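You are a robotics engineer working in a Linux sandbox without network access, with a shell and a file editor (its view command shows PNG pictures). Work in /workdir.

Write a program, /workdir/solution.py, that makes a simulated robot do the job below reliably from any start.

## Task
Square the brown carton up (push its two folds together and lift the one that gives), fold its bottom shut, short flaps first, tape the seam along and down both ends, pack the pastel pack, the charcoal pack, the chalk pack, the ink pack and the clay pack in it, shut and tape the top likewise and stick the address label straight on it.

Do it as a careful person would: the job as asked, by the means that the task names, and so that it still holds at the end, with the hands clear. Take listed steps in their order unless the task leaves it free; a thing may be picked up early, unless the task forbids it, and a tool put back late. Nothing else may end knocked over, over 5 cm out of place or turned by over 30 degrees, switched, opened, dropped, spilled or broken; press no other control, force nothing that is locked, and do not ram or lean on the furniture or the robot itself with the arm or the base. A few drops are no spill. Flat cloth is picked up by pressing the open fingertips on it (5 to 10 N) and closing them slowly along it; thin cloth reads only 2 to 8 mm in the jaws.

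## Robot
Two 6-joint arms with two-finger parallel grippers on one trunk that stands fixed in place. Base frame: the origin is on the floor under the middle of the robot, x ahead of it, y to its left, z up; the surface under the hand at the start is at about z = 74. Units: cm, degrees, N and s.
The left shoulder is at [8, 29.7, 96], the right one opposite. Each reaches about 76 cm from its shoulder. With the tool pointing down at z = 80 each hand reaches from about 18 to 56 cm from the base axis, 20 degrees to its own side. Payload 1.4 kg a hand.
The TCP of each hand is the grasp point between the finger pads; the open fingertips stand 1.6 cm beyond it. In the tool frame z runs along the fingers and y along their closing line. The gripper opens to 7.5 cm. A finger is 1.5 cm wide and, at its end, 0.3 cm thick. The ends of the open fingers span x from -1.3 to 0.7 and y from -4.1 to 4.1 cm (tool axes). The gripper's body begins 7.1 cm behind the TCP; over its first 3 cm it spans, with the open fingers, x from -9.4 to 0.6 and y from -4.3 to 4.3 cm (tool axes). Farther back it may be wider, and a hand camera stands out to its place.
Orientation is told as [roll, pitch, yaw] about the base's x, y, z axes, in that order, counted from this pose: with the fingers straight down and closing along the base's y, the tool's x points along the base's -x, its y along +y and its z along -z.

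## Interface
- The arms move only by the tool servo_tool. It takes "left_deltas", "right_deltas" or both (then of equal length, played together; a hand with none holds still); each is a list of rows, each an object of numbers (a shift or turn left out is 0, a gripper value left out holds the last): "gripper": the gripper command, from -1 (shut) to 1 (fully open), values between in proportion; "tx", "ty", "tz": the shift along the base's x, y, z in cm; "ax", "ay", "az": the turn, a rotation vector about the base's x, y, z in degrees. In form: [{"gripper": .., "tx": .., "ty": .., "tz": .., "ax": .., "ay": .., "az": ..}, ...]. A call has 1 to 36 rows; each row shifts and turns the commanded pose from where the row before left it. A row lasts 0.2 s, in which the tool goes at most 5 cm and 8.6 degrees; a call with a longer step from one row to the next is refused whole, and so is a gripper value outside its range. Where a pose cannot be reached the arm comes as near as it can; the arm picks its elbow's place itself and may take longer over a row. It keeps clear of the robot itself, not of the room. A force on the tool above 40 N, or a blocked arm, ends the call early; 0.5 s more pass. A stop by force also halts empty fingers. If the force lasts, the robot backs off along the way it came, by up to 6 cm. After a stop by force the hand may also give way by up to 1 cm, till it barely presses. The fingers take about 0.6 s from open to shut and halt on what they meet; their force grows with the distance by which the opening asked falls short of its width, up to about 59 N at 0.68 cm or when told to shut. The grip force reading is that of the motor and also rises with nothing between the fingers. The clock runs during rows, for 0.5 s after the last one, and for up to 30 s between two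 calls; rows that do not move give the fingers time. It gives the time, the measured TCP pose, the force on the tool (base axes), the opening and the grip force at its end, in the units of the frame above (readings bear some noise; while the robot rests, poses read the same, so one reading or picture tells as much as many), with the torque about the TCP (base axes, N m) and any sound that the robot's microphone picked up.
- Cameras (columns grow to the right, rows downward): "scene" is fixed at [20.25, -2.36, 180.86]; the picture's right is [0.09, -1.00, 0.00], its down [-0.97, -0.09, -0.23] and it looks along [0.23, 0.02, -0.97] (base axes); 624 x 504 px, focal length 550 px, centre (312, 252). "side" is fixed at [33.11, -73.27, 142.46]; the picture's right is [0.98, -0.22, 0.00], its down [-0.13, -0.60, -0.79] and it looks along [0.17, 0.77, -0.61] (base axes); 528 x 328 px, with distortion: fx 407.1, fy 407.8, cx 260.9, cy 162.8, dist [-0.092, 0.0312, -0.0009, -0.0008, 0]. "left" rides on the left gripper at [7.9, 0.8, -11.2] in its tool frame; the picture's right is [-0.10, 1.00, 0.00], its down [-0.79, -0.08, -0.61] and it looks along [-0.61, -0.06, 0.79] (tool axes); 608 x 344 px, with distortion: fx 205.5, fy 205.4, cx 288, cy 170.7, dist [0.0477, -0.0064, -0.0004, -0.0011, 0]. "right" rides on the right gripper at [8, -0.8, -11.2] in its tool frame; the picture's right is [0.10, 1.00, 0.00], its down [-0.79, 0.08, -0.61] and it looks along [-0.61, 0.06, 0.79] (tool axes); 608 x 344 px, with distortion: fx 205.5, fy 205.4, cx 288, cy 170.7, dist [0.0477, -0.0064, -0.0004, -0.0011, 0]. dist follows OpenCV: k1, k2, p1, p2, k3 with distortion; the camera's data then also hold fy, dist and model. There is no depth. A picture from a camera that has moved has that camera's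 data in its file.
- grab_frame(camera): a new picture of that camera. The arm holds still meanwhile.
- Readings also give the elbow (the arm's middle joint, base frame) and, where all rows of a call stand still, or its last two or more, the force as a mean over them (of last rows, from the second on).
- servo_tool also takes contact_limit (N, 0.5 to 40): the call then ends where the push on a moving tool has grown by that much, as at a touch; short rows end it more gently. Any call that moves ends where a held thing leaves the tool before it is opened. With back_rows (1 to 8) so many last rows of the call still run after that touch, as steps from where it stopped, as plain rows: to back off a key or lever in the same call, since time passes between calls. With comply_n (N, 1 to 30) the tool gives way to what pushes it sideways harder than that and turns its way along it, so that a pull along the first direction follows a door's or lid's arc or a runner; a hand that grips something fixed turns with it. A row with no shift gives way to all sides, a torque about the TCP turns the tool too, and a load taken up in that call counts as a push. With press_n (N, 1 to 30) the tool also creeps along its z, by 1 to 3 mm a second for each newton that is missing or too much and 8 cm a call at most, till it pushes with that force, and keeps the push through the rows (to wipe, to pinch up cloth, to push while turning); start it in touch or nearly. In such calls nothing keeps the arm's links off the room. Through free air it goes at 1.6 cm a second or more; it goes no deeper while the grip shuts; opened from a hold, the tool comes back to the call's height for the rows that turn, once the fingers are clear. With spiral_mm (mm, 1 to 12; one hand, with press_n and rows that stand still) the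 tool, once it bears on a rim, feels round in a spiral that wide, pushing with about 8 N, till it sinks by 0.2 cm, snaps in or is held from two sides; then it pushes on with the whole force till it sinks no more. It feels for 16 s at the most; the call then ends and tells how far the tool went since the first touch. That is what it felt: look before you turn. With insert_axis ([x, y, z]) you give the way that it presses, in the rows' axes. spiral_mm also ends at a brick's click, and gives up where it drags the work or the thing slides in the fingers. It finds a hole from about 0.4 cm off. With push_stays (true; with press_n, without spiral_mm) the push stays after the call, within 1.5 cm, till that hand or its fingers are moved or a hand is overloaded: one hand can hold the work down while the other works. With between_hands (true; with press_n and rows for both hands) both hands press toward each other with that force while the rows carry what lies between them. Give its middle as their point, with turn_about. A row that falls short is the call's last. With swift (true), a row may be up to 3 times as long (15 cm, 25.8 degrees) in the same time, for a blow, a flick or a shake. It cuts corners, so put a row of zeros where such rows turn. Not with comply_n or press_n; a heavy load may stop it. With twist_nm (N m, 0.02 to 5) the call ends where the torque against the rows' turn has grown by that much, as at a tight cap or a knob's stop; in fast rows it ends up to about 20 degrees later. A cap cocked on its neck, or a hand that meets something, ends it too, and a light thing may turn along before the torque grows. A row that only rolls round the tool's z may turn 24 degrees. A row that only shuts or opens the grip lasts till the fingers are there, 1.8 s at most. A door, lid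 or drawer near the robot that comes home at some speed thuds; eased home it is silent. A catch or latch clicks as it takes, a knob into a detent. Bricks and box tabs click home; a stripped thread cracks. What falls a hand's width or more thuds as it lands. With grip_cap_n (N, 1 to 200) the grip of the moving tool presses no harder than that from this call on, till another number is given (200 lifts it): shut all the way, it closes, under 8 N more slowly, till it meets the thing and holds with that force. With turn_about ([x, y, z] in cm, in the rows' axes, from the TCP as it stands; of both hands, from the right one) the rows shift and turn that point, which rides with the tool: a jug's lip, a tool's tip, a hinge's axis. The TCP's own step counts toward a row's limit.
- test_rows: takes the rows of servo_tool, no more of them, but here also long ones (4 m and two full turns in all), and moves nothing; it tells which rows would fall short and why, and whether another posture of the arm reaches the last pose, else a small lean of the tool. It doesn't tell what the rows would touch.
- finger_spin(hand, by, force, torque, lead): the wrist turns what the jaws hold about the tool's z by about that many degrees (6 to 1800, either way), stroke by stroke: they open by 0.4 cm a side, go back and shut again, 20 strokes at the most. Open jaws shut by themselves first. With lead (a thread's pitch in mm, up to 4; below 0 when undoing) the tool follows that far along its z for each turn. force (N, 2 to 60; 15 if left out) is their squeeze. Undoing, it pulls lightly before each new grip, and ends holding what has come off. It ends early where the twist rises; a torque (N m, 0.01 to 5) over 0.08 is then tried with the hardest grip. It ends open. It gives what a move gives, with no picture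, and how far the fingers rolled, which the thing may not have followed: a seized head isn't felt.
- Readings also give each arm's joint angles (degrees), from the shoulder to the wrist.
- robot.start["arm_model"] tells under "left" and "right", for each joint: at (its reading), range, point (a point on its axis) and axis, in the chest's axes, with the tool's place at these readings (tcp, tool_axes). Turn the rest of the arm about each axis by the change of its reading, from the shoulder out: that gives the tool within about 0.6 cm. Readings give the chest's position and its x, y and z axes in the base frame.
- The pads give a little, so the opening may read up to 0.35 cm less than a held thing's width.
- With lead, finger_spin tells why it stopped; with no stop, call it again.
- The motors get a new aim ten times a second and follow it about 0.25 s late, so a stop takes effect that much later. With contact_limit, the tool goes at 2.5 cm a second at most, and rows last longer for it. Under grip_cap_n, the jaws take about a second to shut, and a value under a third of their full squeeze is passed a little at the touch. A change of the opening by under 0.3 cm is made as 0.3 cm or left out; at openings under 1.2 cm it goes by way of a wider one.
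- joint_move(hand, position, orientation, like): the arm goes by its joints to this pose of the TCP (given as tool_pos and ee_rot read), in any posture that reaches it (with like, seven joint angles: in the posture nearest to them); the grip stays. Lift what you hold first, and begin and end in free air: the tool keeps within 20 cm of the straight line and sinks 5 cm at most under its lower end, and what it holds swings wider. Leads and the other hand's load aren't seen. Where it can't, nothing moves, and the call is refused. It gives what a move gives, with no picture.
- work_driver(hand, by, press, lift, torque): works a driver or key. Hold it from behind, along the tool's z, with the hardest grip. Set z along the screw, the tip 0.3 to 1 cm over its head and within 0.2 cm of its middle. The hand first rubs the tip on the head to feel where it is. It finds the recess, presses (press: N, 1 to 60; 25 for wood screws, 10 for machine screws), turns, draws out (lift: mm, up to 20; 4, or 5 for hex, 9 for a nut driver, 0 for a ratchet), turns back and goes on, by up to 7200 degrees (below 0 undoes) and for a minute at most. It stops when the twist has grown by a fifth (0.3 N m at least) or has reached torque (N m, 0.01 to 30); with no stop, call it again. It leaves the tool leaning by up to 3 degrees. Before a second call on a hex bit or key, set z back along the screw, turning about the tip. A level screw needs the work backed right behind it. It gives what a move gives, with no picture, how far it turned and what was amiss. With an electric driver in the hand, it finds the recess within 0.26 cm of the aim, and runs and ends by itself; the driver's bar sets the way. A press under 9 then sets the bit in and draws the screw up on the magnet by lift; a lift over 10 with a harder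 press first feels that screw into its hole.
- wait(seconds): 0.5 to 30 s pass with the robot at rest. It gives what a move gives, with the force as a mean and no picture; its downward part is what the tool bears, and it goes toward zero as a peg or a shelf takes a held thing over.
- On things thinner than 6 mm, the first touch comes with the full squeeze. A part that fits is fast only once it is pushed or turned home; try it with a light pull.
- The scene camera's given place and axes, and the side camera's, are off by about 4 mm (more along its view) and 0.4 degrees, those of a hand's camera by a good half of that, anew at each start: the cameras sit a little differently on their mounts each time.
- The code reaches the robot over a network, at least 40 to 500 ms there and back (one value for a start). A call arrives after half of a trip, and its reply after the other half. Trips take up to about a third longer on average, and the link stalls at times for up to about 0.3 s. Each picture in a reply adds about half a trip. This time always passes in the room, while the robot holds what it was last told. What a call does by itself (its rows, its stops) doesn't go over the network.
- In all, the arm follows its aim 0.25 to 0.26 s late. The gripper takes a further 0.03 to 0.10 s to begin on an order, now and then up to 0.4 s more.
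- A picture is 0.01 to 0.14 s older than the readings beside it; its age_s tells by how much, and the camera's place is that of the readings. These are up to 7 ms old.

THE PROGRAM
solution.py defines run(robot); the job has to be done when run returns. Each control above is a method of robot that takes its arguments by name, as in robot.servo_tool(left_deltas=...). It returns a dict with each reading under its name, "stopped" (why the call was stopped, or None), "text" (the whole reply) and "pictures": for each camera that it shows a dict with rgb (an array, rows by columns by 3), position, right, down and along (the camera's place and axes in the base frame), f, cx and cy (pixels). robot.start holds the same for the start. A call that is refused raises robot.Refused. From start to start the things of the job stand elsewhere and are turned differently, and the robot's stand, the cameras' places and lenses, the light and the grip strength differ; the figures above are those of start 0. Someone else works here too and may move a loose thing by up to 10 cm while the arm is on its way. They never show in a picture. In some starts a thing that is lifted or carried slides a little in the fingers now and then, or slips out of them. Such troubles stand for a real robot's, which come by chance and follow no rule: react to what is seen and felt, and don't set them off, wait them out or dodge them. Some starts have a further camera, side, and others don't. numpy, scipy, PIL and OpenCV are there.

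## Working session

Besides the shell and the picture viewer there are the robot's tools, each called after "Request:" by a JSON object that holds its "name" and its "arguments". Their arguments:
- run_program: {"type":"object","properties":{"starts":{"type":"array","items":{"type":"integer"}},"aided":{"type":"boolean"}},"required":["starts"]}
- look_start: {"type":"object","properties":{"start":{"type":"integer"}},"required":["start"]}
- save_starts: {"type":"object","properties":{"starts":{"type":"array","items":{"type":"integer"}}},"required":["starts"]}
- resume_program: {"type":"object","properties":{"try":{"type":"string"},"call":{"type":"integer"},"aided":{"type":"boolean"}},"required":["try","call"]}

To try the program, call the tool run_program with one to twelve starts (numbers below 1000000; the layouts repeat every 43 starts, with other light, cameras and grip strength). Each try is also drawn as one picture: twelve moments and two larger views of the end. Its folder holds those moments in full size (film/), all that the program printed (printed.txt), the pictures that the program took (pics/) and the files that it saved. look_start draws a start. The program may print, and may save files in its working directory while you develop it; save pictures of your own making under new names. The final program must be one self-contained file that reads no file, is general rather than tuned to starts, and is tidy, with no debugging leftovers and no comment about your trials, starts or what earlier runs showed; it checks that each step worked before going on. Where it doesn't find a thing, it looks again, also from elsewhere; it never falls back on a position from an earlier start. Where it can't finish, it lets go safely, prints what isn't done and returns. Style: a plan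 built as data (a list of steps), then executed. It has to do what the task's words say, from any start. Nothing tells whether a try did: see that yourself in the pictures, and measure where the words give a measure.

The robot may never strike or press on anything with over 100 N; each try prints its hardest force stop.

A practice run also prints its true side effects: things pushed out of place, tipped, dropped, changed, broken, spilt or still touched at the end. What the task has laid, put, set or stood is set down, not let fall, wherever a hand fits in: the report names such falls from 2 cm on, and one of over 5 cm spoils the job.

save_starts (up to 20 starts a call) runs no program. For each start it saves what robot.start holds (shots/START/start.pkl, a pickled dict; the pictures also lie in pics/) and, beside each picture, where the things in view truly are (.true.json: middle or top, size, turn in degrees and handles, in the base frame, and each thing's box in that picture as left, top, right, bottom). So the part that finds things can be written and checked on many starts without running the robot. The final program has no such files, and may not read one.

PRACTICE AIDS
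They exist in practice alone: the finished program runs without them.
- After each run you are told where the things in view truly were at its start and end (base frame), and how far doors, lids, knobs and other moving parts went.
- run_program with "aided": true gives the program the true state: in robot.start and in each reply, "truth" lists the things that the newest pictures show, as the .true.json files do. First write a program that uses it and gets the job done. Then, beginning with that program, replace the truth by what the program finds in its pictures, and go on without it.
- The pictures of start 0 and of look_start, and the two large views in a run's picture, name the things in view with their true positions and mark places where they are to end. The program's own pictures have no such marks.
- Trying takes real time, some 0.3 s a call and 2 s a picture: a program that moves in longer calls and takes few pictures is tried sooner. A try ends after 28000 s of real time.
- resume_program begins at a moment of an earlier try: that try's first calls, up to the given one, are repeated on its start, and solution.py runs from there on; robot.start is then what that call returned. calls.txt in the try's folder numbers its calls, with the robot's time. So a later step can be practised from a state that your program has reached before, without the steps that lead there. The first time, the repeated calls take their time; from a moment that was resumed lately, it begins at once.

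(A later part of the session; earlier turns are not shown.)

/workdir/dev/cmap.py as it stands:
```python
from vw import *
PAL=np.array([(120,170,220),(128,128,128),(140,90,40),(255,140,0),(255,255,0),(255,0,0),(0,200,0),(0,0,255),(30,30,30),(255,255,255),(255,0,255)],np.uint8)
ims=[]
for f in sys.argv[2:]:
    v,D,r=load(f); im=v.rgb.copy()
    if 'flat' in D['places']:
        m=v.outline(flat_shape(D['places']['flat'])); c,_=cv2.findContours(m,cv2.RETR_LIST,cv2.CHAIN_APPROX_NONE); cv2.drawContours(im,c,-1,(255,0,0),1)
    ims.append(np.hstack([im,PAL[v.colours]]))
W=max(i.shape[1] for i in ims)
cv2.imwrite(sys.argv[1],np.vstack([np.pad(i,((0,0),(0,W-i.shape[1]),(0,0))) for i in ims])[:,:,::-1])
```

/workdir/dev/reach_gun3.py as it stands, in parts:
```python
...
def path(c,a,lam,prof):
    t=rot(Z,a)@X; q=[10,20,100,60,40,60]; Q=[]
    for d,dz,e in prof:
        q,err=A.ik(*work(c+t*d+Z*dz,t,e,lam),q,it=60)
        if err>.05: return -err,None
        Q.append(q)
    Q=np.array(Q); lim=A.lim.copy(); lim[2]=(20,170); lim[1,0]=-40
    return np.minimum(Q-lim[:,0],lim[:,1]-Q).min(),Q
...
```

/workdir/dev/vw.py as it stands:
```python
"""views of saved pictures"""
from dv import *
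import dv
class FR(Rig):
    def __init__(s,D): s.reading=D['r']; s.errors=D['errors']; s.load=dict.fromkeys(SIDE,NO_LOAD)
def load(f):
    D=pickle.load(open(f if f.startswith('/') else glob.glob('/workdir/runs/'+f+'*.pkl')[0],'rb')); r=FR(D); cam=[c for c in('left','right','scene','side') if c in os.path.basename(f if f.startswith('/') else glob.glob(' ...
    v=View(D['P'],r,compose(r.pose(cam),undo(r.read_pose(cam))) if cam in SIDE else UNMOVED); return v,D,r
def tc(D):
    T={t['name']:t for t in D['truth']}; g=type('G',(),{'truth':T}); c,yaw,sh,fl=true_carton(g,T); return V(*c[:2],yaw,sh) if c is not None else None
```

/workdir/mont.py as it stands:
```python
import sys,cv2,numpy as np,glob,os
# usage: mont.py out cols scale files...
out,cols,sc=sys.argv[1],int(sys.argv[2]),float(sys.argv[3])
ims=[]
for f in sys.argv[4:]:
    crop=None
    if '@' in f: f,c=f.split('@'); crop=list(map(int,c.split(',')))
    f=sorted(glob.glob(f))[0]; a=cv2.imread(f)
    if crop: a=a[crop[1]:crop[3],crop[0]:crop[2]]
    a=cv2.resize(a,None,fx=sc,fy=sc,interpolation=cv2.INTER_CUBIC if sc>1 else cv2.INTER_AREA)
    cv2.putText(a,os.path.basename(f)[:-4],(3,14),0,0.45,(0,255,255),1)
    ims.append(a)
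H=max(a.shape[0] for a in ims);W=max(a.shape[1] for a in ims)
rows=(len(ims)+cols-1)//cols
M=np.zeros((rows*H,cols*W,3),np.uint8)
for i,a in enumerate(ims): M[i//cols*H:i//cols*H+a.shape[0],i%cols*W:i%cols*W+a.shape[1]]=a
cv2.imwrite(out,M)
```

```bash
cd /workdir; cat parts/p8* parts/p9*
```

```text
# ---------------------------------------------------------------- the packs

PAD = vec(-0.3, 0, 0.9)
# Two stacks in the middle, clear of the short flaps' swing: how far across, the height of what is beneath, and the turn.
BERTHS = {"pastel": (3.7, 74.8, 0), "charcoal": (-3.7, 74.8, 0), "chalk": (-3.7, 77, 0), "ink": (3.7, 77.2, 0), "clay": (-3, 79.8, 90)}


def pack_pose(top, yaw, pitch=0, roll=0):
    return placing(PAD, top - Z, turn(Z, yaw) @ turn(X, roll) @ turn(Y, -pitch) @ DOWN)


def pack_opening(name):
    return min(PACKS[name][1][1] + 2.6, OPEN)


def pack_grasp(job, name, place):
    """The most upright (yaw, pitch, roll) with which the left hand can take a pack, if there is one."""
    top = at_height(place, TABLE + PACKS[name][1][2])
    grasps = [(place[2] + flip, pitch, roll) for pitch in (0, 5, -5, 10, -10, 15, -15) for roll in (0, 5, -5, 10, -10) for flip in (0, 180)]
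    for grasp in sorted(grasps, key=lambda g: abs(g[1]) + 2 * abs(g[2])):
        pose = pack_pose(top, *grasp)
        joints, gap = job.room("left", [pose, backed(pose, 5)], pack_opening(name), (name, "table"))
        if joints > 4 and gap > 0.4:
            return grasp
    return None


def drag_ways(job, name, near):
    """Shifts that bring a pack out of the way, and into easy reach if it has to come near; the best first."""
    place, size, ways = job.places[name], PACKS[name][1], []
    for x in np.arange(job.front + 7, 70, 2):
        for y in range(12, 44, 2):
            way, reach = vec(x - place[0], y - place[1], 0), norm(vec(x, y) - arm_base("left")[:2])
            if 24 < reach < (51 if near else 64) and norm(way) > 2 and norm(footprint(place + way, size)[:, :2] - job.work).min() > 16:
                swept = [footprint(place + f * way, size) for f in np.linspace(0.2, 1, 7)]
                on_way, at_end = job.gap(np.vstack(swept), name), job.gap(swept[-1], name)
                if at_end > 0.5:
                    ways.append((norm(way) + 0.7 * max(0, reach - 47) + 8 * max(0, 3 - at_end) + 12 * max(0, 1 - on_way), *way))
    return [vec(*way[1:]) for way in sorted(ways)[:80]]


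def plan_drag(job, name, near):
    """The pose with the shut fingertips on a pack's top, and the way to draw it.

    Best are steep fingers, which do not slide, on the rear of the top, where they do not tip it.
    """
    place, size = job.places[name], PACKS[name][1]
    outward, ways = heading(at_height(place, 0) - arm_base("left")), drag_ways(job, name, near)
    for leans, rear, gap in (((10, 20, 30, 39), 1, 1.5), ((30, 36, 41), 0.4, 1), ((20, 30, 36, 41), 0, 0.3), ((60, 66), 1, 0.3)):
        rotations = np.array([leaning(outward + aside, lean, roll) for lean in leans for aside in (0, 25, -25, 60) for roll in (0, 60, -60, 105, -105)])
        for way in ways:
            rim = ((size[:2] / 2 - 0.9) / (abs(unit(way) @ turn(Z, place[2])[:, :2]) + 1e-6)).min()
            heel = at_height(place, TABLE + size[2]) - rear * rim * unit(way)
            points = heel + np.array([2.5 * Z, *np.linspace(0 * Z, way, 6)])[:, None] - rotations @ TIP
            q, margins = inverse("left", points, np.broadcast_to(rotations, (*points.shape, 3)))
            free = (margins.min(0) > 1.5) & (job.clearance("left", q, 0, (name, "table", *PACKS) if gap < 1 else (name, "table"), other=False).min(0) > gap)
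            if free.any() and (not near or pack_grasp(job, name, place + way)):
                return placing(TIP, heel, rotations[free.argmax()]), way
    raise Failed(f"the {name} pack cannot be drawn near")


def drag(job, name, near=True):
    place, (start, way) = job.places[name], plan_drag(job, name, near)
    job.travel("left", shifted(start, 2.5 * Z), width=0, hold=1)
    if job.seek_near(name) > 1.5:
        return
    start = shifted(start, (job.places[name] - place) * (1, 1, 0))
    job.line("left", shifted(job.aim["left"], start[0] + 1.5 * Z - job.pose("left")[0]), speed=1, hold=1)
    job.settle("left", start[0] + 1.5 * Z, 0.25, 1)
    lag = (job.aim["left"][0] - job.pose("left")[0]) * (1, 1, 0)
    job.line("left", shifted(start, lag), pushing("left", shifted(start, lag), TIP, -5 * Z), speed=0.6, hold=1)
    dbg(job, "drag", name, place, way, np.degrees(np.arccos(-start[1][2, 2])), turn_between(DOWN, start[1]))
    level = job.spot("left", TIP)[2]
    for share in np.linspace(0, 1, int(norm(way) / 4) + 2)[1:]:
        job.line("left", pushing("left", shifted(start, share * way), TIP, 2.5 * unit(way) - 5 * Z), speed=1.2)
        if abs(job.spot("left", TIP)[2] - level) > 0.8:
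            break
    job.line("left", job.pose("left"), shifted(job.pose("left"), 4 * Z), speed=1.5, hold=1)
    dbg(job, "dragged", name, job.spot("left", TIP), "slide")
    job.note(name, place + way)
    job.seek_near(name)


def clear_work_place(job):
    """Draws aside the packs that lie where the carton is to stand, or behind that."""
    for name in PACKS:
        for _ in range(3):
            if job.places[name][1] < job.work[1] + 9.5 or norm(footprint(job.places[name], PACKS[name][1])[:, :2] - job.work).min() < 12.5:
                drag(job, name, near=False)


def seize(job, name):
    """Takes a pack from the table, having looked at it from close by."""
    size, pose = PACKS[name][1], None
    for _ in range(8):
        grasp = pack_grasp(job, name, job.places[name])
        if grasp is None:
            pose = drag(job, name)
            continue
        looked, pose = pose, pack_pose(at_height(job.places[name], TABLE + size[2]), *grasp)
        if looked and norm(looked[0] - pose[0]) < 1.5 and norm(turn_between(looked[1], pose[1])) < 20:
            break
        job.travel("left", backed(pose, 4.5), width=pack_opening(name), hold=2)
        job.seek_near(name)
    else:
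        raise Failed(f"the {name} pack cannot be reached")
    over = backed(pose, 2.8)
    job.line("left", shifted(over, job.aim["left"][0] - job.pose("left")[0]), speed=1.5, hold=1)
    job.settle("left", over[0], 0.2)
    job.shift("left", pose[0] - over[0], speed=0.6, hold=1)
    job.settle("left", pose[0], 0.35, 1)
    job.grip("left", 0, grip_cap_n=12)
    if abs(job.width("left") - size[1]) > 0.5:
        raise Failed(f"the fingers missed the {name} pack")
    place = find_pack(job.view("left"), name, around(job.places[name], 6))
    point, rotation = job.pose("left")
    offset = 0 if place is None else (at_height(place, point[2]) - point - rotation @ PAD) @ unit(rotation[:, 0] * (1, 1, 0))
    dbg(job, "seized", name, grasp, job.width("left"), offset, "pack")
    job.forget(name)
    job.hold("left", name, np.array([(x * size[0], 0, size[2] / 2, 2.8) for x in (-0.25, 0.25)]))
    job.pack_taken_at = pose
    job.line("left", backed(job.aim["left"], 5), speed=2)
    return np.clip(offset, -1, 1)


def put_pack_back(job):
    name, pose = job.held["left"], job.pack_taken_at
    job.travel("left", backed(pose, 6), hold=1)
    job.line("left", backed(pose, 2), backed(pose, -0.1), speed=0.7, hold=1)
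    job.grip("left", pack_opening(name))
    job.hold("left", None)
    job.note(name, job.places[name])
    job.line("left", backed(pose, 6))


def reachable(pose):
    """The pose, tipped away from the left shoulder as far as the arm needs to reach it."""
    axis = np.cross(pose[0] - arm_base("left"), Z)
    tipped = [placing(PAD, pose[0] + pose[1] @ PAD, turn(axis, angle) @ pose[1]) for angle in range(0, 40, 2)]
    return next((option for option in tipped if margin("left", option) > 3), tipped[-1])


def stow(job, name, offset):
    """Lowers the pack in the hand to its berth. The hand's body goes in first, then its camera."""
    size, (aside, floor, twist) = PACKS[name][1], BERTHS[name]
    top, roll = floor + size[2], 0 if twist else 10 * np.sign(aside)

    def pose(s, b, z, rolled=0):
        place = job.places["carton"]
        along, across = axes(place)
        return reachable(pack_pose(at_height(place, z) + s * along + b * across, place[2] + twist - 180, 0, rolled))

    entry, s = ((0, aside), 0) if twist else ((1.5, 0.3 * aside), np.clip(-offset, -0.8, 0.4))
    for _ in range(3):
        job.travel("left", pose(*entry, 94.5 + size[2]), hold=1)
        if not job.moved("carton"):
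            break
    job.line("left", pose(*entry, 91), pose(*entry, 86.5), speed=2, hold=1)
    job.settle("left", pose(*entry, 86.5)[0], 0.3, 1)
    lag = (job.aim["left"][0] - job.pose("left")[0]) * (1, 1, 0)
    way = [] if twist else [pose(*entry, 84.2), pose(-0.8, entry[1], 83.6), pose(s, aside, max(82, top + 1.3), roll)]
    way.append(pose(s, aside, top + 1.2, roll))
    job.line("left", *[shifted(step, lag) for step in way], speed=1.2, spin=5, hold=1)
    job.settle("left", way[-1][0], 0.3, 1)
    job.shift("left", -1.5 * Z, speed=0.7, hold=1)
    high = job.pose("left")[0][2] - way[-1][0][2] + 1.2
    dbg(job, "stowed", name, high, job.force("left"), "pack")
    if high < 1.8:
        job.grip("left", size[1] + 0.9)
        job.hold("left", None)
    out = backed((job.pose("left")[0], way[-1][1]), 3.2)
    job.line("left", out, *([] if twist else [pose(-0.3, entry[1], max(84, top + 3.5))]), pose(*entry, 87), pose(*entry, 97), speed=2)
    if high >= 1.8:
        raise Failed("the hand did not get down into the carton")


def inside(job, name):
    """Whether a pack is seen in the carton."""
    carton = job.find("carton")
    place = find_pack(job.view(), name, around(carton, 9), BERTHS[name][1])
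    dbg(job, "berth", name, None if place is None else (at_height(place, 0) - at_height(carton, 0)) @ np.array(axes(carton)).T, "pack")
    return place is not None


def pack(job, name):
    if name not in job.solids and inside(job, name):
        return
    steer(job, 90, 2.2)
    job.find(name)
    stow(job, name, seize(job, name))
    job.travel("left", ASIDE)
    if not inside(job, name) and job.seek(job.view(), name):
        raise Failed(f"the {name} pack is not in the carton")


# ---------------------------------------------------------------- the label

LABEL_YAW, LABEL_ASIDE = 80, -2.8


def label_pose(edge, yaw, depth, pitch, skew):
    """The pose that holds a label so deep from the middle of its near edge, with the hand skewed in the label's plane."""
    ahead = turn(Z, yaw) @ X
    rotation = frame(cos(pitch) * ahead - sin(pitch) * Z, -Z) @ turn(Z, 90) @ turn(Y, skew)
    return placing(0.8 * Z, edge + (depth - 0.8) * ahead, rotation)


def take_label(job):
    """Draws the label off its feeder by the end that stands over. Tells the hand's skew."""
    place = job.find("label")
    edge, ahead = on(place, (-LABEL[0] / 2, 0, 0), LABEL_Z), turn(Z, place[2]) @ X
    lid = on(job.places["carton"], (-LABEL[0] / 2, 0, 2), UPRIGHT)

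    def mark(skew):
        poses = [label_pose(edge, place[2], depth, 28, skew) for depth in (-2, 1.7)]
        joints, gap = job.room("right", poses, 4.5, ("feeder",))
        return min(joints, margin("right", label_pose(lid, LABEL_YAW, 1.7, 30, skew)), 12) + 3 * min(gap, 2) - 0.1 * abs(skew)

    skew = max(range(-35, 36, 5), key=mark)
    before, at = (label_pose(edge, place[2], depth, 28, skew) for depth in (-2, 1.7))
    job.travel("right", before, width=4.5, hold=1)
    job.settle("right", before[0])
    job.shift("right", at[0] - before[0], speed=1, hold=1)
    job.settle("right", at[0])
    job.grip("right", 0, grip_cap_n=200)
    job.line("right", shifted(at, 9 * (Z - ahead)), speed=1, hold=1)
    job.hold("right", "label", np.array([(x, 0, z, 1.5) for x in (-2.5, 2.5) for z in (3, 7, 10)]))
    dbg(job, "label taken", skew, mark(skew), job.width("right"), job.view("right").focal, "label")
    return skew


def stick_label(job):
    steer(job, LABEL_YAW, 1.8)
    skew = take_label(job)
    place, top = job.find("carton"), UPRIGHT + LID
    along, across = axes(place)
    centre = at_height(place, top) + LABEL_ASIDE * across

    def held(s, up):
        return label_pose(centre + s * along + (up + 0.3) * Z, place[2], 1.7, 30, skew)

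    def finger(s, up, b=0):
        return placing(TIP, centre + s * along + b * across + up * Z, leaning(-60, 40))

    def press(s, b=0):
        job.line("left", finger(s, 1.5, b), speed=1.5)
        job.line("left", finger(s, 0, b), pushing("left", finger(s, 0, b), TIP, -8 * Z), speed=1, hold=3)

    job.travel("right", held(-3.5, 10), hold=1)
    job.settle("right", held(-3.5, 10)[0])
    job.line("right", held(-3.5, 6.5), held(-5.2, 3.5), held(-5.7, 1.2), speed=1, hold=1)
    job.settle("right", held(-5.7, 1.2)[0], 0.3, 1)
    job.hold("right", None)
    dbg(job, "label down", find_label(job.view(), top + 0.6, place), place, "label")
    job.travel("left", finger(4, 4), width=0, hold=1)
    press(4)
    job.line("right", held(-5.7, 1.8), width=1.6, hold=3)
    job.line("right", held(-8.5, 2.2), speed=0.6)
    job.line("right", held(-12.5, 3), held(-16, 6), speed=1.5)
    job.line("left", finger(4, 2))
    for s, b in ((1.3, 0), (-1.3, 0), (-4, 0)):
        press(s, b)
        job.line("left", finger(s, 2, b))
    job.line("left", finger(-4, 8))
    job.park(*SIDE)
    dbg(job, "label stuck", find_label(job.view(), top, place), "label")


# ---------------------------------------------------------------- the plan

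PLAN = [
    ("look round", survey),
    *[(f"learn where the {hand} hand is", calibrate, hand) for hand in SIDE],
    ("clear the work place", clear_work_place),
    ("lay the gun ready", turn_gun),
    ("square the carton up", square),
    ("stand it bottom up", stand_up),
    *[(f"fold the bottom's {name} short flap", fold_short, name) for name in ("right", "left")],
    *[(f"fold the bottom's {name} long flap", fold_long, name) for name in ("far", "near")],
    ("tape the bottom", tape),
    ("check the bottom's tape", check_tape, 90),
    ("turn it over", turn_over),
    *[(f"pack the {name} pack", pack, name) for name in PACKS],
    *[(f"fold the top's {name} short flap", fold_short, name) for name in ("right", "left")],
    *[(f"fold the top's {name} long flap", fold_long, name) for name in ("far", "near")],
    ("tape the top", tape),
    ("check the top's tape", check_tape, LABEL_YAW),
    ("stick the label on", stick_label),
    ("put the gun back", return_gun),
]


def let_go(job):
    """Eases every push, puts down what the hands carry, and draws them back."""
    job.follow({hand: [job.pose(hand)] for hand in SIDE}, speed=1.5, may_stop=True)
    job.anchors.clear()
    for hand in SIDE:
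        if job.width(hand) < 1 and job.held[hand] != "label":
            job.hold(hand, None)
        if job.width(hand) > 0.1 and not job.held[hand]:
            job.grip(hand, min(job.width(hand) + 2, OPEN))
        if norm(job.aim[hand][0] - PARKED[hand][0]) > 3:
            job.line(hand, backed(job.aim[hand], 3), shifted(backed(job.aim[hand], 4), 5 * Z), speed=2, may_stop=True)
    if job.held["right"] == "gun":
        put_gun(job, job.places["gun rest"])
    if job.held["left"]:
        put_pack_back(job)
    job.park(*SIDE)


def attempt(job, words, step, *arguments):
    """Runs a step. Where it goes wrong, it tells the trouble."""
    try:
        step(job, *arguments)
    except Exception as trouble:
        dbg(job, "trouble")
        print(f"Could not {words}: {trouble}")
        return trouble
    return None


def execute(job, number=0):
    """Goes through the plan, with three tries for each step. Tells what is not done."""
    tries, undone = [0] * len(PLAN), []
    while number < len(PLAN):
        dbg(job, "step", number)
        trouble = attempt(job, *PLAN[number])
        if trouble is None:
            dbg(job, "done", number)
            number += 1
            continue
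        for _ in range(2):
            if attempt(job, "let go", let_go) is None:
                break
        tries[number] += 1
        if tries[number] < 3:
            number -= getattr(trouble, "back", 0)
        else:
            last = number + 1 if PLAN[number][1] in (check_tape, return_gun) else len(PLAN) - ("gun home" in job.places)
            undone += [words for words, *_ in PLAN[number:last]]
            number = last
    return undone


def run(robot):
    undone = execute(Job(robot))
    print("Not done: " + "; ".join(undone) if undone else "The carton is packed, taped and labelled.")
```

```bash
cd /workdir; cat dev/dv.py dev/build.py dev/lg.sh dev/tr.sh dev/ed.py; cat dev/t5.py; nproc; ls runs | tail -12
```

```text
"""dev layer: loads the parts into one namespace, adds logging, truth and checkpoints"""
import glob, pickle, os, sys, time
for _f in sorted(glob.glob('/workdir/parts/p*.py')): exec(compile(open(_f).read(),_f,'exec'),globals())
np.set_printoptions(precision=2,suppress=True,linewidth=220)
V=vec
class DRig(Job):
    def __init__(s,robot,n=0):
        Job.__init__(s,robot); s.n=n; s.truth={}; s.k=0; s.heed(robot.start); s.log=[]; s.tag=''
    def __getstate__(s): return {k:v for k,v in s.__dict__.items() if k!='robot'}
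    def heed(s,r):
        for t in r.get('truth') or []: s.truth[t['name']]=t
        if r.get('pictures'):
            s.last={t['name']:t for t in r.get('truth') or []}; s.aided=bool(s.truth)
            if 'scene' in r['pictures'] and s.last:
                c,yaw,_,_=true_carton(s,s.last)
                if c is not None and yaw==yaw: s.true_box=V(*c[:2],yaw)
    def call(s,control,**kw):
        s.n+=1; r=Rig.call(s,control,**kw); s.heed(r)
        for l in r.get('text','').split('\n'):
            if any(w in l.lower() for w in ('sound','heard','micro')): print('   SOUND [%d]'%s.n,l[:200])
        if control=='servo_tool' and 'out of reach' in r['text']: print('   !! [%d]'%s.n,[l[:200] for l in r['text'].split('\n') if 'out of reach' in l])
        elif r.get('stopped') and 'contact_limit' not in kw:
            print('   !! [%d]'%s.n,r['stopped'][:110])
            for h in SIDE: s.show(h)
        return r
    def route(s,h,goal,width,ignore):
        w=Rig.route(s,h,goal,width,ignore); q=np.array([np.interp(np.linspace(0,3,31),range(4),j) for j in w.T]).T; c=s.clearance(h,q,width,ignore)
        if c[3:-3].min()<2: print('   route',h,'[%d] clearance'%s.n,c[::3].round(1))
        return w
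    def show(s,h,tag=''):
        p,R=s.pose(h); q,m=inverse(h,*s.aim[h])
        print(f"[{s.n}] {tag} {h[0]} t{s.reading['clock']} p{p.round(1)} e{(p-s.aim[h][0]).round(1)} r{turn_between(s.aim[h][1],R).round(0)} m{m:.0f} F{s.force(h)} w{s.width(h)}")
    def pic(s,cam,name=''):
        r=s.call('grab_frame',camera=cam); P=r['pictures'][cam]; s.k+=1; name=f'p{s.k:03d}_{name}_{cam}'
        cv2.imwrite(name+'.png',P['rgb'][:,:,::-1])
        pickle.dump(dict(P=P,r={k:v for k,v in s.reading.items() if k not in('pictures','arm_model')},truth=r.get('truth'),aim=dict(s.aim),errors=s.errors,places=dict(s.places),n=s.n),open(name+'.pkl','wb'))
        return P
    def picture(s,camera): return s.pic(camera,s.tag)
    def save(s,name,extra=None):
        pickle.dump((s,extra),open(f'ck_{name}.pkl','wb')); print('CHECKPOINT',name,'call',s.n,'t',s.reading['clock'])
    def box(s,tag='',cam='scene'):
        r=s.call('grab_frame',camera=cam); T={t['name']:t for t in r['truth']}
        W={k:V(*T[n]['centre']) for k,n in (('f','brown carton'),('b','brown carton back wall'),('l','brown carton left wall'),('r','brown carton right wall')) if n in T}
        ax=[T[n]['axis'] for n in T if n.endswith('wall')]
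        fl=' '.join('%s%s%d'%(k[13],k.split()[3][0],round(t['now'])) for k,t in sorted(T.items()) if k.endswith('flap') and abs(t['now'])>1.5)
        c=(W['f']+W['b'])/2 if 'f' in W and 'b' in W else (W['l']+W['r'])/2 if 'l' in W and 'r' in W else None
        yaw=T['brown carton']['yaw']%180 if 'brown carton' in T else None
        if tag is not None: print(tag,'c',None if c is None else c.round(1),'yaw',yaw,'axis',ax[:1],'shear',s.truth['brown carton left wall']['now'],fl,'F',s.force('left').round(),s.force('right').round())
        return c,yaw
    def world(s):
        for k,t in s.truth.items():
            if k.endswith('pack') or k in('red tape gun','label feeder'):
                s.solids[k.split()[-2] if 'gun' not in k else 'gun']=block(t['centre'],V(*t['size'])/2,turn(Z,t['yaw']))
def old(robot,path):
    sys.path.insert(0,'/workdir/dev'); o=pickle.load(open('/workdir/runs/'+path,'rb'))
    s=DRig.__new__(DRig); s.robot=type('R',(),{'start':o.r}); Rig.__init__(s,s.robot); s.robot=robot; s.aim=dict(o.cmd); s.n=o.n; s.truth=o.truth; s.k=0; return s
def resume(robot,path):
    s,extra=pickle.load(open('/workdir/runs/'+path,'rb')); s.robot=robot; s.k=0; s.__dict__.setdefault('sounds',''); s.__dict__.setdefault('adrift',set()); s.__dict__.setdefault('loosened',False); s.solids.pop('mount',0); s.solids.pop('mast',0); s.solids.update(BODY); return s,extra
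import contextlib, traceback
@contextlib.contextmanager
def logged():
    with open('log.txt','w',buffering=1) as f, contextlib.redirect_stdout(f):
        try: yield
        except Exception: traceback.print_exc(file=f)
def true_place(g,k):
    t=g.truth.get({'label':'address label','gun':'red tape gun','flat':'brown carton'}.get(k,k+' pack'))
    if t is None: return None
    if k=='gun': return V(*t['handles'][0][:2],t['yaw'])
    if k=='flat': return V(*(V(*t['centre'])+7.5*V(cos(t['yaw']),sin(t['yaw']),0))[:2],t['yaw']+180)
    return V(*t['centre'][:2],t['yaw']+90)
def err(g,k,p=None):
    t=true_place(g,k); p=g.places.get(k) if p is None else p
    return None if t is None or p is None else V(*(p-t)[:2],wrap(p[2]-t[2],180)).round(1)
def true_carton(g,T):
    W={k:V(*T[n]['centre']) for k,n in (('f','brown carton'),('b','brown carton back wall'),('l','brown carton left wall'),('r','brown carton right wall')) if n in T}
    c=(W['f']+W['b'])/2 if 'f' in W and 'b' in W else (W['l']+W['r'])/2 if 'l' in W and 'r' in W else None
    sh=g.truth.get('brown carton left wall',{}).get('now',90); yaw=T['brown carton']['yaw']%180 if 'brown carton' in T else np.nan
    fl=' '.join('%s%s%d'%(k[13],k.split()[3][0],round(t['now'])) for k,t in sorted(T.items()) if k.endswith('flap') and abs(t['now'])>2.5)
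    return c,yaw,sh,fl
class Stop(BaseException): pass
def go(g,first=0,until=99,patience=99):
    g.until,g.patience,g.troubles=until,patience,0
    try: print("UNDONE",execute(g,first))
    except Stop: pass
def fmt(a): return '%.1f'%a if isinstance(a,(float,np.floating)) else str(a.round(1)) if isinstance(a,np.ndarray) else str([fmt(x) for x in a]).replace("'",'') if isinstance(a,(list,tuple)) else str(a)
def dbg(g,*a):
    if not isinstance(g,DRig): return
    if a[0]=='step': g.tag='s%02d'%a[1]; print('=====',a[1],PLAN[a[1]][0]); return
    if a[0]=='done':
        g.save('%02d'%a[1])
        if a[1]>=getattr(g,'until',99): raise Stop()
        return
    if a[0]=='trouble':
        t=traceback.extract_tb(sys.exc_info()[2]); print('TROUBLE [%d]'%g.n,type(sys.exc_info()[1]).__name__,' > '.join('%s:%d'%(f.name,f.lineno) for f in t[1:])); g.troubles=getattr(g,'troubles',0)+1
        if g.troubles>getattr(g,'patience',99): print(sys.exc_info()[1]); raise Stop()
        return
    key=a[-1] if isinstance(a[-1],str) and a[-1] in('truth','roller','pack','label','gun','slide') and len(a)>1 else None; s=' '.join(fmt(x) for x in (a[:-1] if key else a)); x=''
    try:
        if a[0] in('seek','seek near') and a[2] is not None:
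            if a[1] in('carton','tube'):
                c,yaw,sh,fl=true_carton(g,g.last)
                if c is not None: x='err %s shear %d %s'%(fmt(V(*(a[2][:2]-c[:2]),wrap(a[2][2]-yaw,180))),sh,fl)
            elif a[1] in('label','gun','flat',*PACKS): x='err %s'%err(g,a[1],a[2])
        if key and g.aided:
            g.call('grab_frame',camera='right' if key in('roller','gun') else 'scene'); T=g.last
            if key=='truth': c,yaw,sh,fl=true_carton(g,T); x='| c %s yaw %.0f shear %.0f %s'%(fmt(c),yaw,sh,fl)
            if key=='roller' and 'red tape gun' in T:
                p=g.true_box; t,B=axes(p); G=T['red tape gun']; H=V(*G['handles'][0])-V(*p[:2],g.crease+LID); d=V(*G['centre'])-V(*G['handles'][0])
                z=complex(d@t,d[2]); z=z/abs(z)*np.sqrt(max(9.51**2-(d@B)**2,1))*np.exp(1j*np.radians(18.9))*23.76/9.51
                x='| true '+fmt(V(H@t+z.real,H[2]+z.imag,H@B+2.5*d@B,np.degrees(np.angle(-z))-8.47))
            if key=='gun':
                G=T['red tape gun']; P=compose(g.pose('right'),undo(g.grasp)); H=(V(*G['handles'][0])-P[0])@P[1]; C=(V(*G['centre'])-P[0])@P[1]; x='| handle %s centre-handle %s'%(fmt(H),fmt(C-H))
            if key=='slide':
                g.call('grab_frame',camera='left'); t=g.truth[a[1]+' pack']; x='| %s yaw %d tilt %d'%(fmt(V(*t['centre'])),t['yaw']+90,t['tilt'])
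            if key in('pack','label'):
                if key=='pack': g.call('grab_frame',camera='left')
                t=g.truth[a[1]+' pack' if key=='pack' else 'address label']; p=g.true_box; A,B=axes(p); d=V(*t['centre'])-V(*p[:2],0)
                x='| s %.1f b %.1f z %s yaw %d tilt %d'%(d@A,d@B,t['foot_top_z'],wrap(t['yaw']+90-p[2],180),t['tilt'])
        if key=='roller': x+=' F '+fmt(g.force('right'))
    except Exception as e: x='?'+repr(e)
    print('[%d t%d]'%(g.n,g.reading['clock']),s,x)
del run
def run_plan(g,first=0,last=99):
    """dev executor: no retries, a checkpoint after each step"""
    for i,(words,step,*args) in list(enumerate(PLAN))[first:last+1]:
        g.tag='s%02d'%i; print('=====',i,words); step(g,*args); g.save('%02d'%i)
def auto(robot,run,ck):
    return resume(robot,'%s_%s/ck_%02d.pkl'%(run,os.path.basename(os.getcwd()).split('_')[1],ck))[0]
import glob,re,sys,ast
src=''.join(open(f).read() for f in sorted(glob.glob('/workdir/parts/p*.py')))
src=''.join(l for l in src.splitlines(True) if not l.lstrip().startswith('dbg('))
assert 'dbg' not in src; ast.parse(src)
out=sys.argv[1] if len(sys.argv)>1 else '/workdir/solution.py'
open(out,'w').write(src); print(out,len(src.splitlines()),'lines')
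#!/bin/bash
# lg.sh run [from-step] [to-step]
for d in $(ls -d /workdir/runs/$1 /workdir/runs/$1_* 2>/dev/null); do echo "--- $(basename $d)"; sed -n "/===== ${2:-[0-9]*} /,/===== ${3:-99} /p" $d/log.txt | grep -v -E "^ +(File|\^|~|try|g=|raise|g\.tag|route|return|job\.|self\.)|CHECK|Traceback" | sed -E 's/ (bb|fb|lb|rb)90//g; s/ shear (8[6-9]|9[0-4])//; s/ +/ /g; s/\[ /[/g' | cut -c1-${W:-150}; done
#!/bin/bash
# tr.sh RUN : troubles of each start
for d in /workdir/runs/$1_*; do echo "--- $(basename $d) last: $(grep ===== $d/log.txt | tail -1) $(grep UNDONE $d/log.txt)"; awk '/^=====/{st=$2} /TROUBLE/{t=$2; getline; print st,t,$0} /!!/{print st,$0}' $d/log.txt | sed -E 's/Could not [^:]*: //' | cut -c1-${W:-170}; done
def sub(f,a,b,c=1):
    import glob
    p=glob.glob('/workdir/parts/%s*.py'%f[:2])[0]; s=open(p).read(); assert s.count(a)>=1,(f,a); open(p,'w').write(s.replace(a,b) if c==0 else s.replace(a,b,c))
import dv
from mock import *
m=Mock(1); g=dv.Job(m); g.forget('things'); g.front=20
def key(g):
    out={}
    out['sg']=('left',[dv.short_grip(g,d) for d in(-2,4.5)])
    out['lg']=('right',[dv.long_grip(g,d) for d in(-2,4.5)])
    for n in FLAPS:
        b=dv.Bender(g,n); out[n]=(b.hand,[b.aim(0,off=2.7)]+[b.aim(a) for a in range(0,b.until+8,20)])
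    for h in SIDE: out['b'+h[0]]=(h,[dv.behind_wall(g,h,0,2.5,3),dv.behind_wall(g,h)])
    return out
dv.pushing=lambda h,pose,spot,f: pose
for crease in(BOTTOM_UP,UPRIGHT):
  g.crease=crease
  for yaw in (80,90,105,120):
    print('crease',crease,'yaw',yaw)
    for x in range(48,31,-4):
        row=''
        for y in range(9,-10,-3):
            g.places['carton']=V(x,y,yaw,90); r={}
            for k,(h,P) in key(g).items():
                j,gap=g.room(h,P,0,('table',)); r[k]=min(j,gap*3 if j>0 else 99)
            k=min(r,key=r.get); row+='%6s%4d '%(k,r[k])
        print(x,row)
2
121_start1
122_start11
123_start13
123_start16
123_start2
123_start22
123_start3
123_start30
123_start37
123_start4
123_start7
123_start8
```

```bash
cd /workdir/dev; cat t6.py; cat mock.py | head -40; W=170 ./lg.sh 123_start8 9 13 | head -120
```

```text
import dv
from mock import *
m=Mock(1); g=dv.Job(m); g.forget('things'); g.front=20
def comp(h,pose,spot,A):
    C=np.array([(lambda p:p[0]+p[1]@spot)(pushing(h,pose,spot,a*0.5))-(pose[0]+pose[1]@spot) for a in A])*2
    return C@np.array(A).T
for crease,yaw in((BOTTOM_UP,108),(UPRIGHT,92),(BOTTOM_UP,130),(BOTTOM_UP,150),(UPRIGHT,150)):
  g.crease=crease; g.places['carton']=V(40,0,yaw,90)
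  for lean,sw in((53,-5),(65,-5),(75,-5),(85,-5)):
    dv.along_crease=lambda job,hand: (lambda end: turn(end,sw)@frame(-sin(lean)*end-cos(lean)*Z,end))(axes(job.places['carton'])[0])
    b=dv.Bender(g,'far'); A=[-b.out,Z,b.edge]
    s=''
    for a,F in((23,8.3),(35,8.6),(45,9),(54,10.9),(63,9.8),(90,7)):
        p=b.aim(a,F); s+=' %d:%s'%(a,((p[0]+p[1]@FACE-b.hinge)@np.array(A).T).round(1)[:2])
    print(crease,yaw,lean,'m',round(margin(b.hand,*b.way()[1])),comp(b.hand,b.aim(45),FACE,A).round(2)[[0,0,1],[0,1,1]],s)
"""kinematic stand-in for the robot: checks row limits, reach and arm-arm gaps"""
from showcol import *
class Mock:
    class Refused(Exception): pass
    def __init__(s,n,pic=None):
        s.S=shot(n); s.start=s.S; g=Rig(s); s.P={h:g.pose(h) for h in SIDE}; s.w={h:7.5 for h in SIDE}; s.t=0; s.pic=pic; s.calls=0; s.min={}; s.held={}; s.job=None; s.notes=[]
    def reply(s,text='',**k):
        r=dict(clock=round(s.t,1),stopped=None,text=text,truth=[],**k)
        for h in SIDE:
            r.update({h+'_tool_pos':list(s.P[h][0]),h+'_ee_rot':list(Rotation.from_matrix(s.P[h][1]@DOWN.T).as_euler('xyz',degrees=True)),h+'_width':max(s.w[h],s.held.get(h,0)),h+'_force':[0,0,0],h+'_finger_force':0})
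        return r
    def wait(s,seconds): s.t+=seconds; return s.reply()
    def grab_frame(s,camera):
        s.t+=0.4; return s.reply(pictures={camera:s.pic if s.pic and camera=='scene' else s.S['pictures'][camera]})
    def servo_tool(s,left_deltas=None,right_deltas=None,**k):
        D={h:d for h,d in(('left',left_deltas),('right',right_deltas)) if d}; n=len(next(iter(D.values()))); assert 1<=n<=36; s.t+=0.8+0.2*n; s.calls+=1
        for i in range(n):
            for h,d in D.items():
                r=d[i]; t=V(r['tx'],r['ty'],r['tz']); a=V(r['ax'],r['ay'],r['az']); assert norm(t)<=5 and norm(a)<=8.6,(t,a)
                P=(s.P[h][0]+t,Rotation.from_rotvec(a,degrees=True).as_matrix()@s.P[h][1]); q,m=inverse(h,*P)
                if m<-0.05: s.notes.append('REACH %s %s q%s'%(h,P[0].round(),q.round())); return s.reply('out of reach')
                s.P[h]=P
                if 'gripper' in r: s.w[h]=(r['gripper']+1)*3.75
        return s.reply()
--- 123_start8
===== 9 fold the bottom's far long flap
[171 t309] seek carton [40.6 0.1 108.6 91.2] err [0.7 -0.3 1.6] lb97 rb99
[173 t313] seek carton [40.6 0.1 108.7 91. ] err [0.7 -0.3 1.7] lb97 rb99
[180 t325] far 23 25 5.2 -0.2 8.3 0.0 -0.5 | c [39.6 0.2 87. ] yaw 111 fb23 lb97 rb99
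[182 t327] far 35 31 4.8 -0.2 8.4 0.2 -0.5 | c [39.5 0.2 86.8] yaw 111 bt3 fb28 lb97 rb99
[184 t328] far 41 45 4.7 0.0 9.2 0.4 -0.5 | c [39.4 0.3 86.8] yaw 111 bt4 fb45 lb97 rb99
[186 t329] far 55 70 4.9 0.5 9.1 0.5 -0.5 | c [39.5 0.5 86.6] yaw 111 fb79 lb97 rb99
[188 t331] far 80 105 9.0 2.3 7.7 0.2 0.4 | c [41.4 1.5 87.2] yaw 108 fb63 lb97 rb103
TROUBLE [190] Failed fold_long:193 > finish:141
Could not fold the bottom's far long flap: the fingers slid off the far flap
===== 9 fold the bottom's far long flap
[196 t352] seek carton [41.1 0.9 107.9 90. ] err [0.6 -0.3 -0.1] fb42 rb100
[198 t359] seek carton [41.1 0.9 107.8 89.8] err [0.6 -0.3 -0.2] fb42 lb97 rb100
[205 t371] far 73 90 5.8 0.5 8.3 0.0 -0.1 | c [40.4 1.1 86.6] yaw 108 fb91 lb97 rb99
[208 t378] bent [89.8 6.1 0.5] | c [40.4 1.1 86.6] yaw 108 fb91 lb97 rb99
===== 10 fold the bottom's near long flap
[210 t381] seek carton [40.9 0.8 108.3 89. ] err [0.5 -0.3 0.3] fb53 lb97 rb99
[212 t384] seek carton [41. 0.9 108.2 89.2] err [0.5 -0.2 0.2] fb53 lb97 rb99
[219 t395] near 23 19 5.6 0.4 8.3 0.0 -0.0 | c [40.2 0.8 86.6] yaw 113 bb26 fb54 lb97 rb99
[221 t396] near 29 30 5.5 0.4 9.1 -0.0 -0.0 | c [40.2 0.8 86.6] yaw 113 bb36 fb54 lb97 rb99
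[223 t397] near 40 41 5.4 0.4 9.4 0.0 -0.0 | c [40.2 0.8 86.6] yaw 113 bb46 fb54 lb97 rb99
[225 t399] near 51 54 5.3 0.3 9.6 0.0 -0.0 | c [40.2 0.8 86.6] yaw 114 bb59 fb54 lb97 rb99
[227 t400] near 64 70 5.3 0.6 9.6 0.0 -0.1 | c [40.2 0.8 86.6] yaw 114 bb75 fb53 lb97 rb99
[229 t401] near 80 86 5.4 1.0 9.2 -0.0 -0.2 | c [40.2 0.8 86.6] yaw 114 bb88 fb53 lb97 rb99
[231 t403] near 94 90 4.9 0.4 8.9 -0.1 -0.2 | c [40.2 0.8 86.6] yaw 114 bb91 fb53 lb97 rb99
[234 t410] bent [90. 4.8 0.2] | c [40.2 0.8 86.6] yaw 114 bb91 fb53 lb97 rb99
===== 11 tape the bottom
[236 t413] seek carton [41. 0.5 113.8 89.1] err [0.8 -0.3 -0.2] bb53 fb53 lb97 rb99
[239 t421] seek carton [40.8 0.6 112.6 87.9] err [0.6 -0.1 -1.4] bb53 fb53 lb97 rb99
[245 t429] seek carton [41.1 0.6 153.4 89.5] err [0.8 -0.3 0.4] bb53 fb53 lb97 rb99
[245 t429] steer 50.0 False 10 [40.5 0. 153. ] [40.5 0. 153. ] [41.1 0.6 153.4] 
[247 t432] seek carton [41. 0.8 152.9 87.9] err [0.5 -0.2 -1.1] bb53 fb53 lb97 rb99
[248 t432] seek gun [23.1 -52.6 55. ] err [0.7 -1. 1. ]
[250 t441] seek gun [22.6 -52.1 54.2] err [0.2 -0.5 0.2]
[257 t449] gun taken 2.2 | c [40.5 1. 86.6] yaw 154 bb53 fb53 rb99
[259 t451] lifted | handle [0.5 0.7 -0.2] centre-handle [9.4 1.8 0.7]
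[260 t451] seek carton [41.1 0.7 152.4 86.9] err [0.6 -0.2 -1.6] bb53 fb53 rb99
[262 t458] seek carton [41.1 0.7 152.1 86.1] err [0.6 -0.3 -1.9] bb53 fb53 lb97 rb99
[266 t462] seam [0.6 0.1 -0.3] | c [40.5 1. 86.6] yaw 154 bb63 fb55 lb97 rb99
[268 t464] seam [0.7 0.4 -0.6] | c [40.5 1. 86.6] yaw 154 bb78 fb68 lb97 rb99
[270 t465] seam [0.7 0.3 -0.7] | c [40.5 1. 86.6] yaw 154 fb86 lb97 rb99
[272 t467] seam [0.8 0.2 -0.5] | c [40.4 1. 86.6] yaw 154 bb91 fb87 lb97 rb99
[274 t468] seam [0.7 -0.2 -0.3] | c [40.4 0.8 86.6] yaw 154 bb91 lb97 rb99
[276 t470] seam [0.5 -0.3 -0.3] | c [40.5 1. 86.6] yaw 154 bb91 lb97 rb99
[277 t470] lid 89.6 747 
TROUBLE [277] Failed tape:225 > hold_seam:137
Could not tape the bottom: a long flap stayed open
===== 9 fold the bottom's far long flap
[289 t491] seek carton [40.5 0.9 151.4 85.7] err [0.6 -0.3 -2.6] bb53 fb53 rb99
[291 t499] seek carton [40.5 0.9 151.2 85.9] err [0.6 -0.3 -2.8] bb53 fb53 lb97 rb99
[298 t511] far 76 89 4.9 1.0 8.3 0.0 -0.2 | c [39.9 1.2 86.6] yaw 154 bb53 lb97 rb99
[301 t518] bent [88.7 5. 0.9] | c [39.9 1.2 86.6] yaw 154 bb53 lb97 rb99
===== 10 fold the bottom's near long flap
[303 t521] seek carton [40.5 0.9 151.4 85.7] err [0.6 -0.3 -2.6] bb53 fb53 lb97 rb99
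[305 t524] seek carton [40.5 0.9 151.7 85.9] err [0.6 -0.3 -2.3] bb53 fb53 lb97 rb99
[312 t535] near 76 86 14.3 7.7 8.3 0.0 -0.0 | c [39.8 1.2 86.6] yaw 154 bb53 fb70 lb97 rb99
TROUBLE [314] Failed fold_long:193 > finish:141
Could not fold the bottom's near long flap: the fingers slid off the near flap
===== 10 fold the bottom's near long flap
[320 t554] seek carton [40.1 0.5 150.3 85.1] err [0.6 -0.3 -2.7] bb53 fb53 rb99
[322 t559] seek carton [40.1 0.5 150.9 86.5] err [0.6 -0.3 -2.1] bb53 fb53 lb96 rb99
[329 t574] near 76 102 12.6 7.9 8.3 0.0 -0.1 | c [37.2 1.8 86.6] yaw 166 bb56 fb64 lb96 rb99
TROUBLE [331] Failed fold_long:193 > finish:141
the fingers slid off the near flap
```

```bash
cd /workdir; grep -h " lid " runs/12[0-3]_*/log.txt runs/11[5-9]_*/log.txt | head -30; ls runs/123_start8/pics | wc -l; python3 - <<'E'
import glob,pickle,sys
sys.path.insert(0,'/workdir/dev')
for f in sorted(glob.glob('/workdir/runs/123_start8/p*_s11_*.pkl')):
    print(f, pickle.load(open(f,'rb'))['n'])
E
```

```text
[265 t441] lid 100.0 1341 
[810 t1238] lid 100.0 1152 
[355 t631] lid 100.0 2095 
[485 t821] lid 99.9 2579 
[993 t1512] lid 100.0 2296 
[258 t531] lid 100.0 1343 
[454 t858] lid 99.8 1306 
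[661 t1199] lid 77.7 1357 
[277 t470] lid 89.6 747 
[687 t1116] lid 100.0 1928 
[689 t1119] lid 100.0 1948 
[250 t418] lid 100.0 2577 
[715 t1069] lid 100.0 2284 
202
/workdir/runs/123_start8/p038_s11_scene.pkl 236
/workdir/runs/123_start8/p039_s11_scene.pkl 239
/workdir/runs/123_start8/p040_s11_scene.pkl 245
/workdir/runs/123_start8/p041_s11_scene.pkl 247
/workdir/runs/123_start8/p042_s11_scene.pkl 248
/workdir/runs/123_start8/p043_s11_right.pkl 250
/workdir/runs/123_start8/p044_s11_scene.pkl 260
/workdir/runs/123_start8/p045_s11_scene.pkl 262
/workdir/runs/123_start8/p046_s11_scene.pkl 277
```

```bash
cd /workdir; grep -n " lid " runs/12[0-3]_*/log.txt | grep -E "77.7|89.6"; grep -B8 -A4 "lid 77.7" runs/12*/log.txt | cut -c1-170; cd dev; python3 cmap.py ../v/a.png 123_start8/p046; cd ..; python3 mont.py v/m.png 2 3 runs/123_start8/p046_s11_scene.png@200,180,420,380 v/a.png@200,180,420,380
```

```text
runs/123_start4/log.txt:313:[661 t1199] lid 77.7 1357 
runs/123_start8/log.txt:138:[277 t470] lid 89.6 747 
runs/123_start4/log.txt-[643 t1175] seek carton [ 38.8  -2.1 150.4  88.1] err [-1.   0.3 -0.6] shear 87 bb90 rb92
runs/123_start4/log.txt-[645 t1180] seek carton [ 38.9  -1.9 150.1  88.7] err [-1.   0.5 -0.9] shear 87 bb90 fb90 lb99 rb92
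runs/123_start4/log.txt-[650 t1187] seam [ 1.2  0.4 -0.9] | c [39.8 -2.4 86.6] yaw 151 shear 88 bb90 fb90 lb99 rb92
runs/123_start4/log.txt-[652 t1189] seam [ 1.7  0.5 -1.6] | c [39.8 -2.4 86.6] yaw 151 shear 88 bb90 fb90 lb99 rb92
runs/123_start4/log.txt-[654 t1192] seam [ 1.5  0.1 -0.9] | c [39.5 -3.1 86.6] yaw 151 shear 88 bb90 fb90 lb99 rb92
runs/123_start4/log.txt-[656 t1194] seam [ 1.4 -0.1 -0.6] | c [39.4 -3.3 86.6] yaw 151 shear 88 bb90 fb90 lb99 rb92
runs/123_start4/log.txt-[658 t1197] seam [ 0.8 -0.3 -0.3] | c [40.  -3.4 86.6] yaw 151 shear 88 bb90 fb90 lb99 rb92
runs/123_start4/log.txt-[660 t1199] seam [ 0.2 -0.5 -0.4] | c [40.7 -3.4 86.6] yaw 151 shear 88 bb90 fb90 lb99 rb92
runs/123_start4/log.txt:[661 t1199] lid 77.7 1357 
runs/123_start4/log.txt-[662 t1199] seek carton [ 39.8  -3.  149.9  88.7] err [-0.9  0.5 -1.1] shear 87 bb90 fb90 lb99 rb92
runs/123_start4/log.txt-[666 t1210] roller [-17.   -2.5  70. ] [-16.3  -3.6  -0.5] 0 None | true [-15.7  -3.8  -1.5  72.7] F [-0.5 -0.6 -4.3]
runs/123_start4/log.txt-[669 t1214] roller [-16.   -5.6  70. ] [-14.8  -7.2  -0.7] 0.3 None | true [-14.5  -7.2  -1.3  73.2] F [ 1.3 -0.1 -2.6]
runs/123_start4/log.txt-[672 t1220] roller [-12.6  -5.6  70.    7. ] [-13.   -8.2  -0.5] 0.6 None | true [-13.1  -8.2  -1.7  71.9] F [11.6 -4.1 -4.2]
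```

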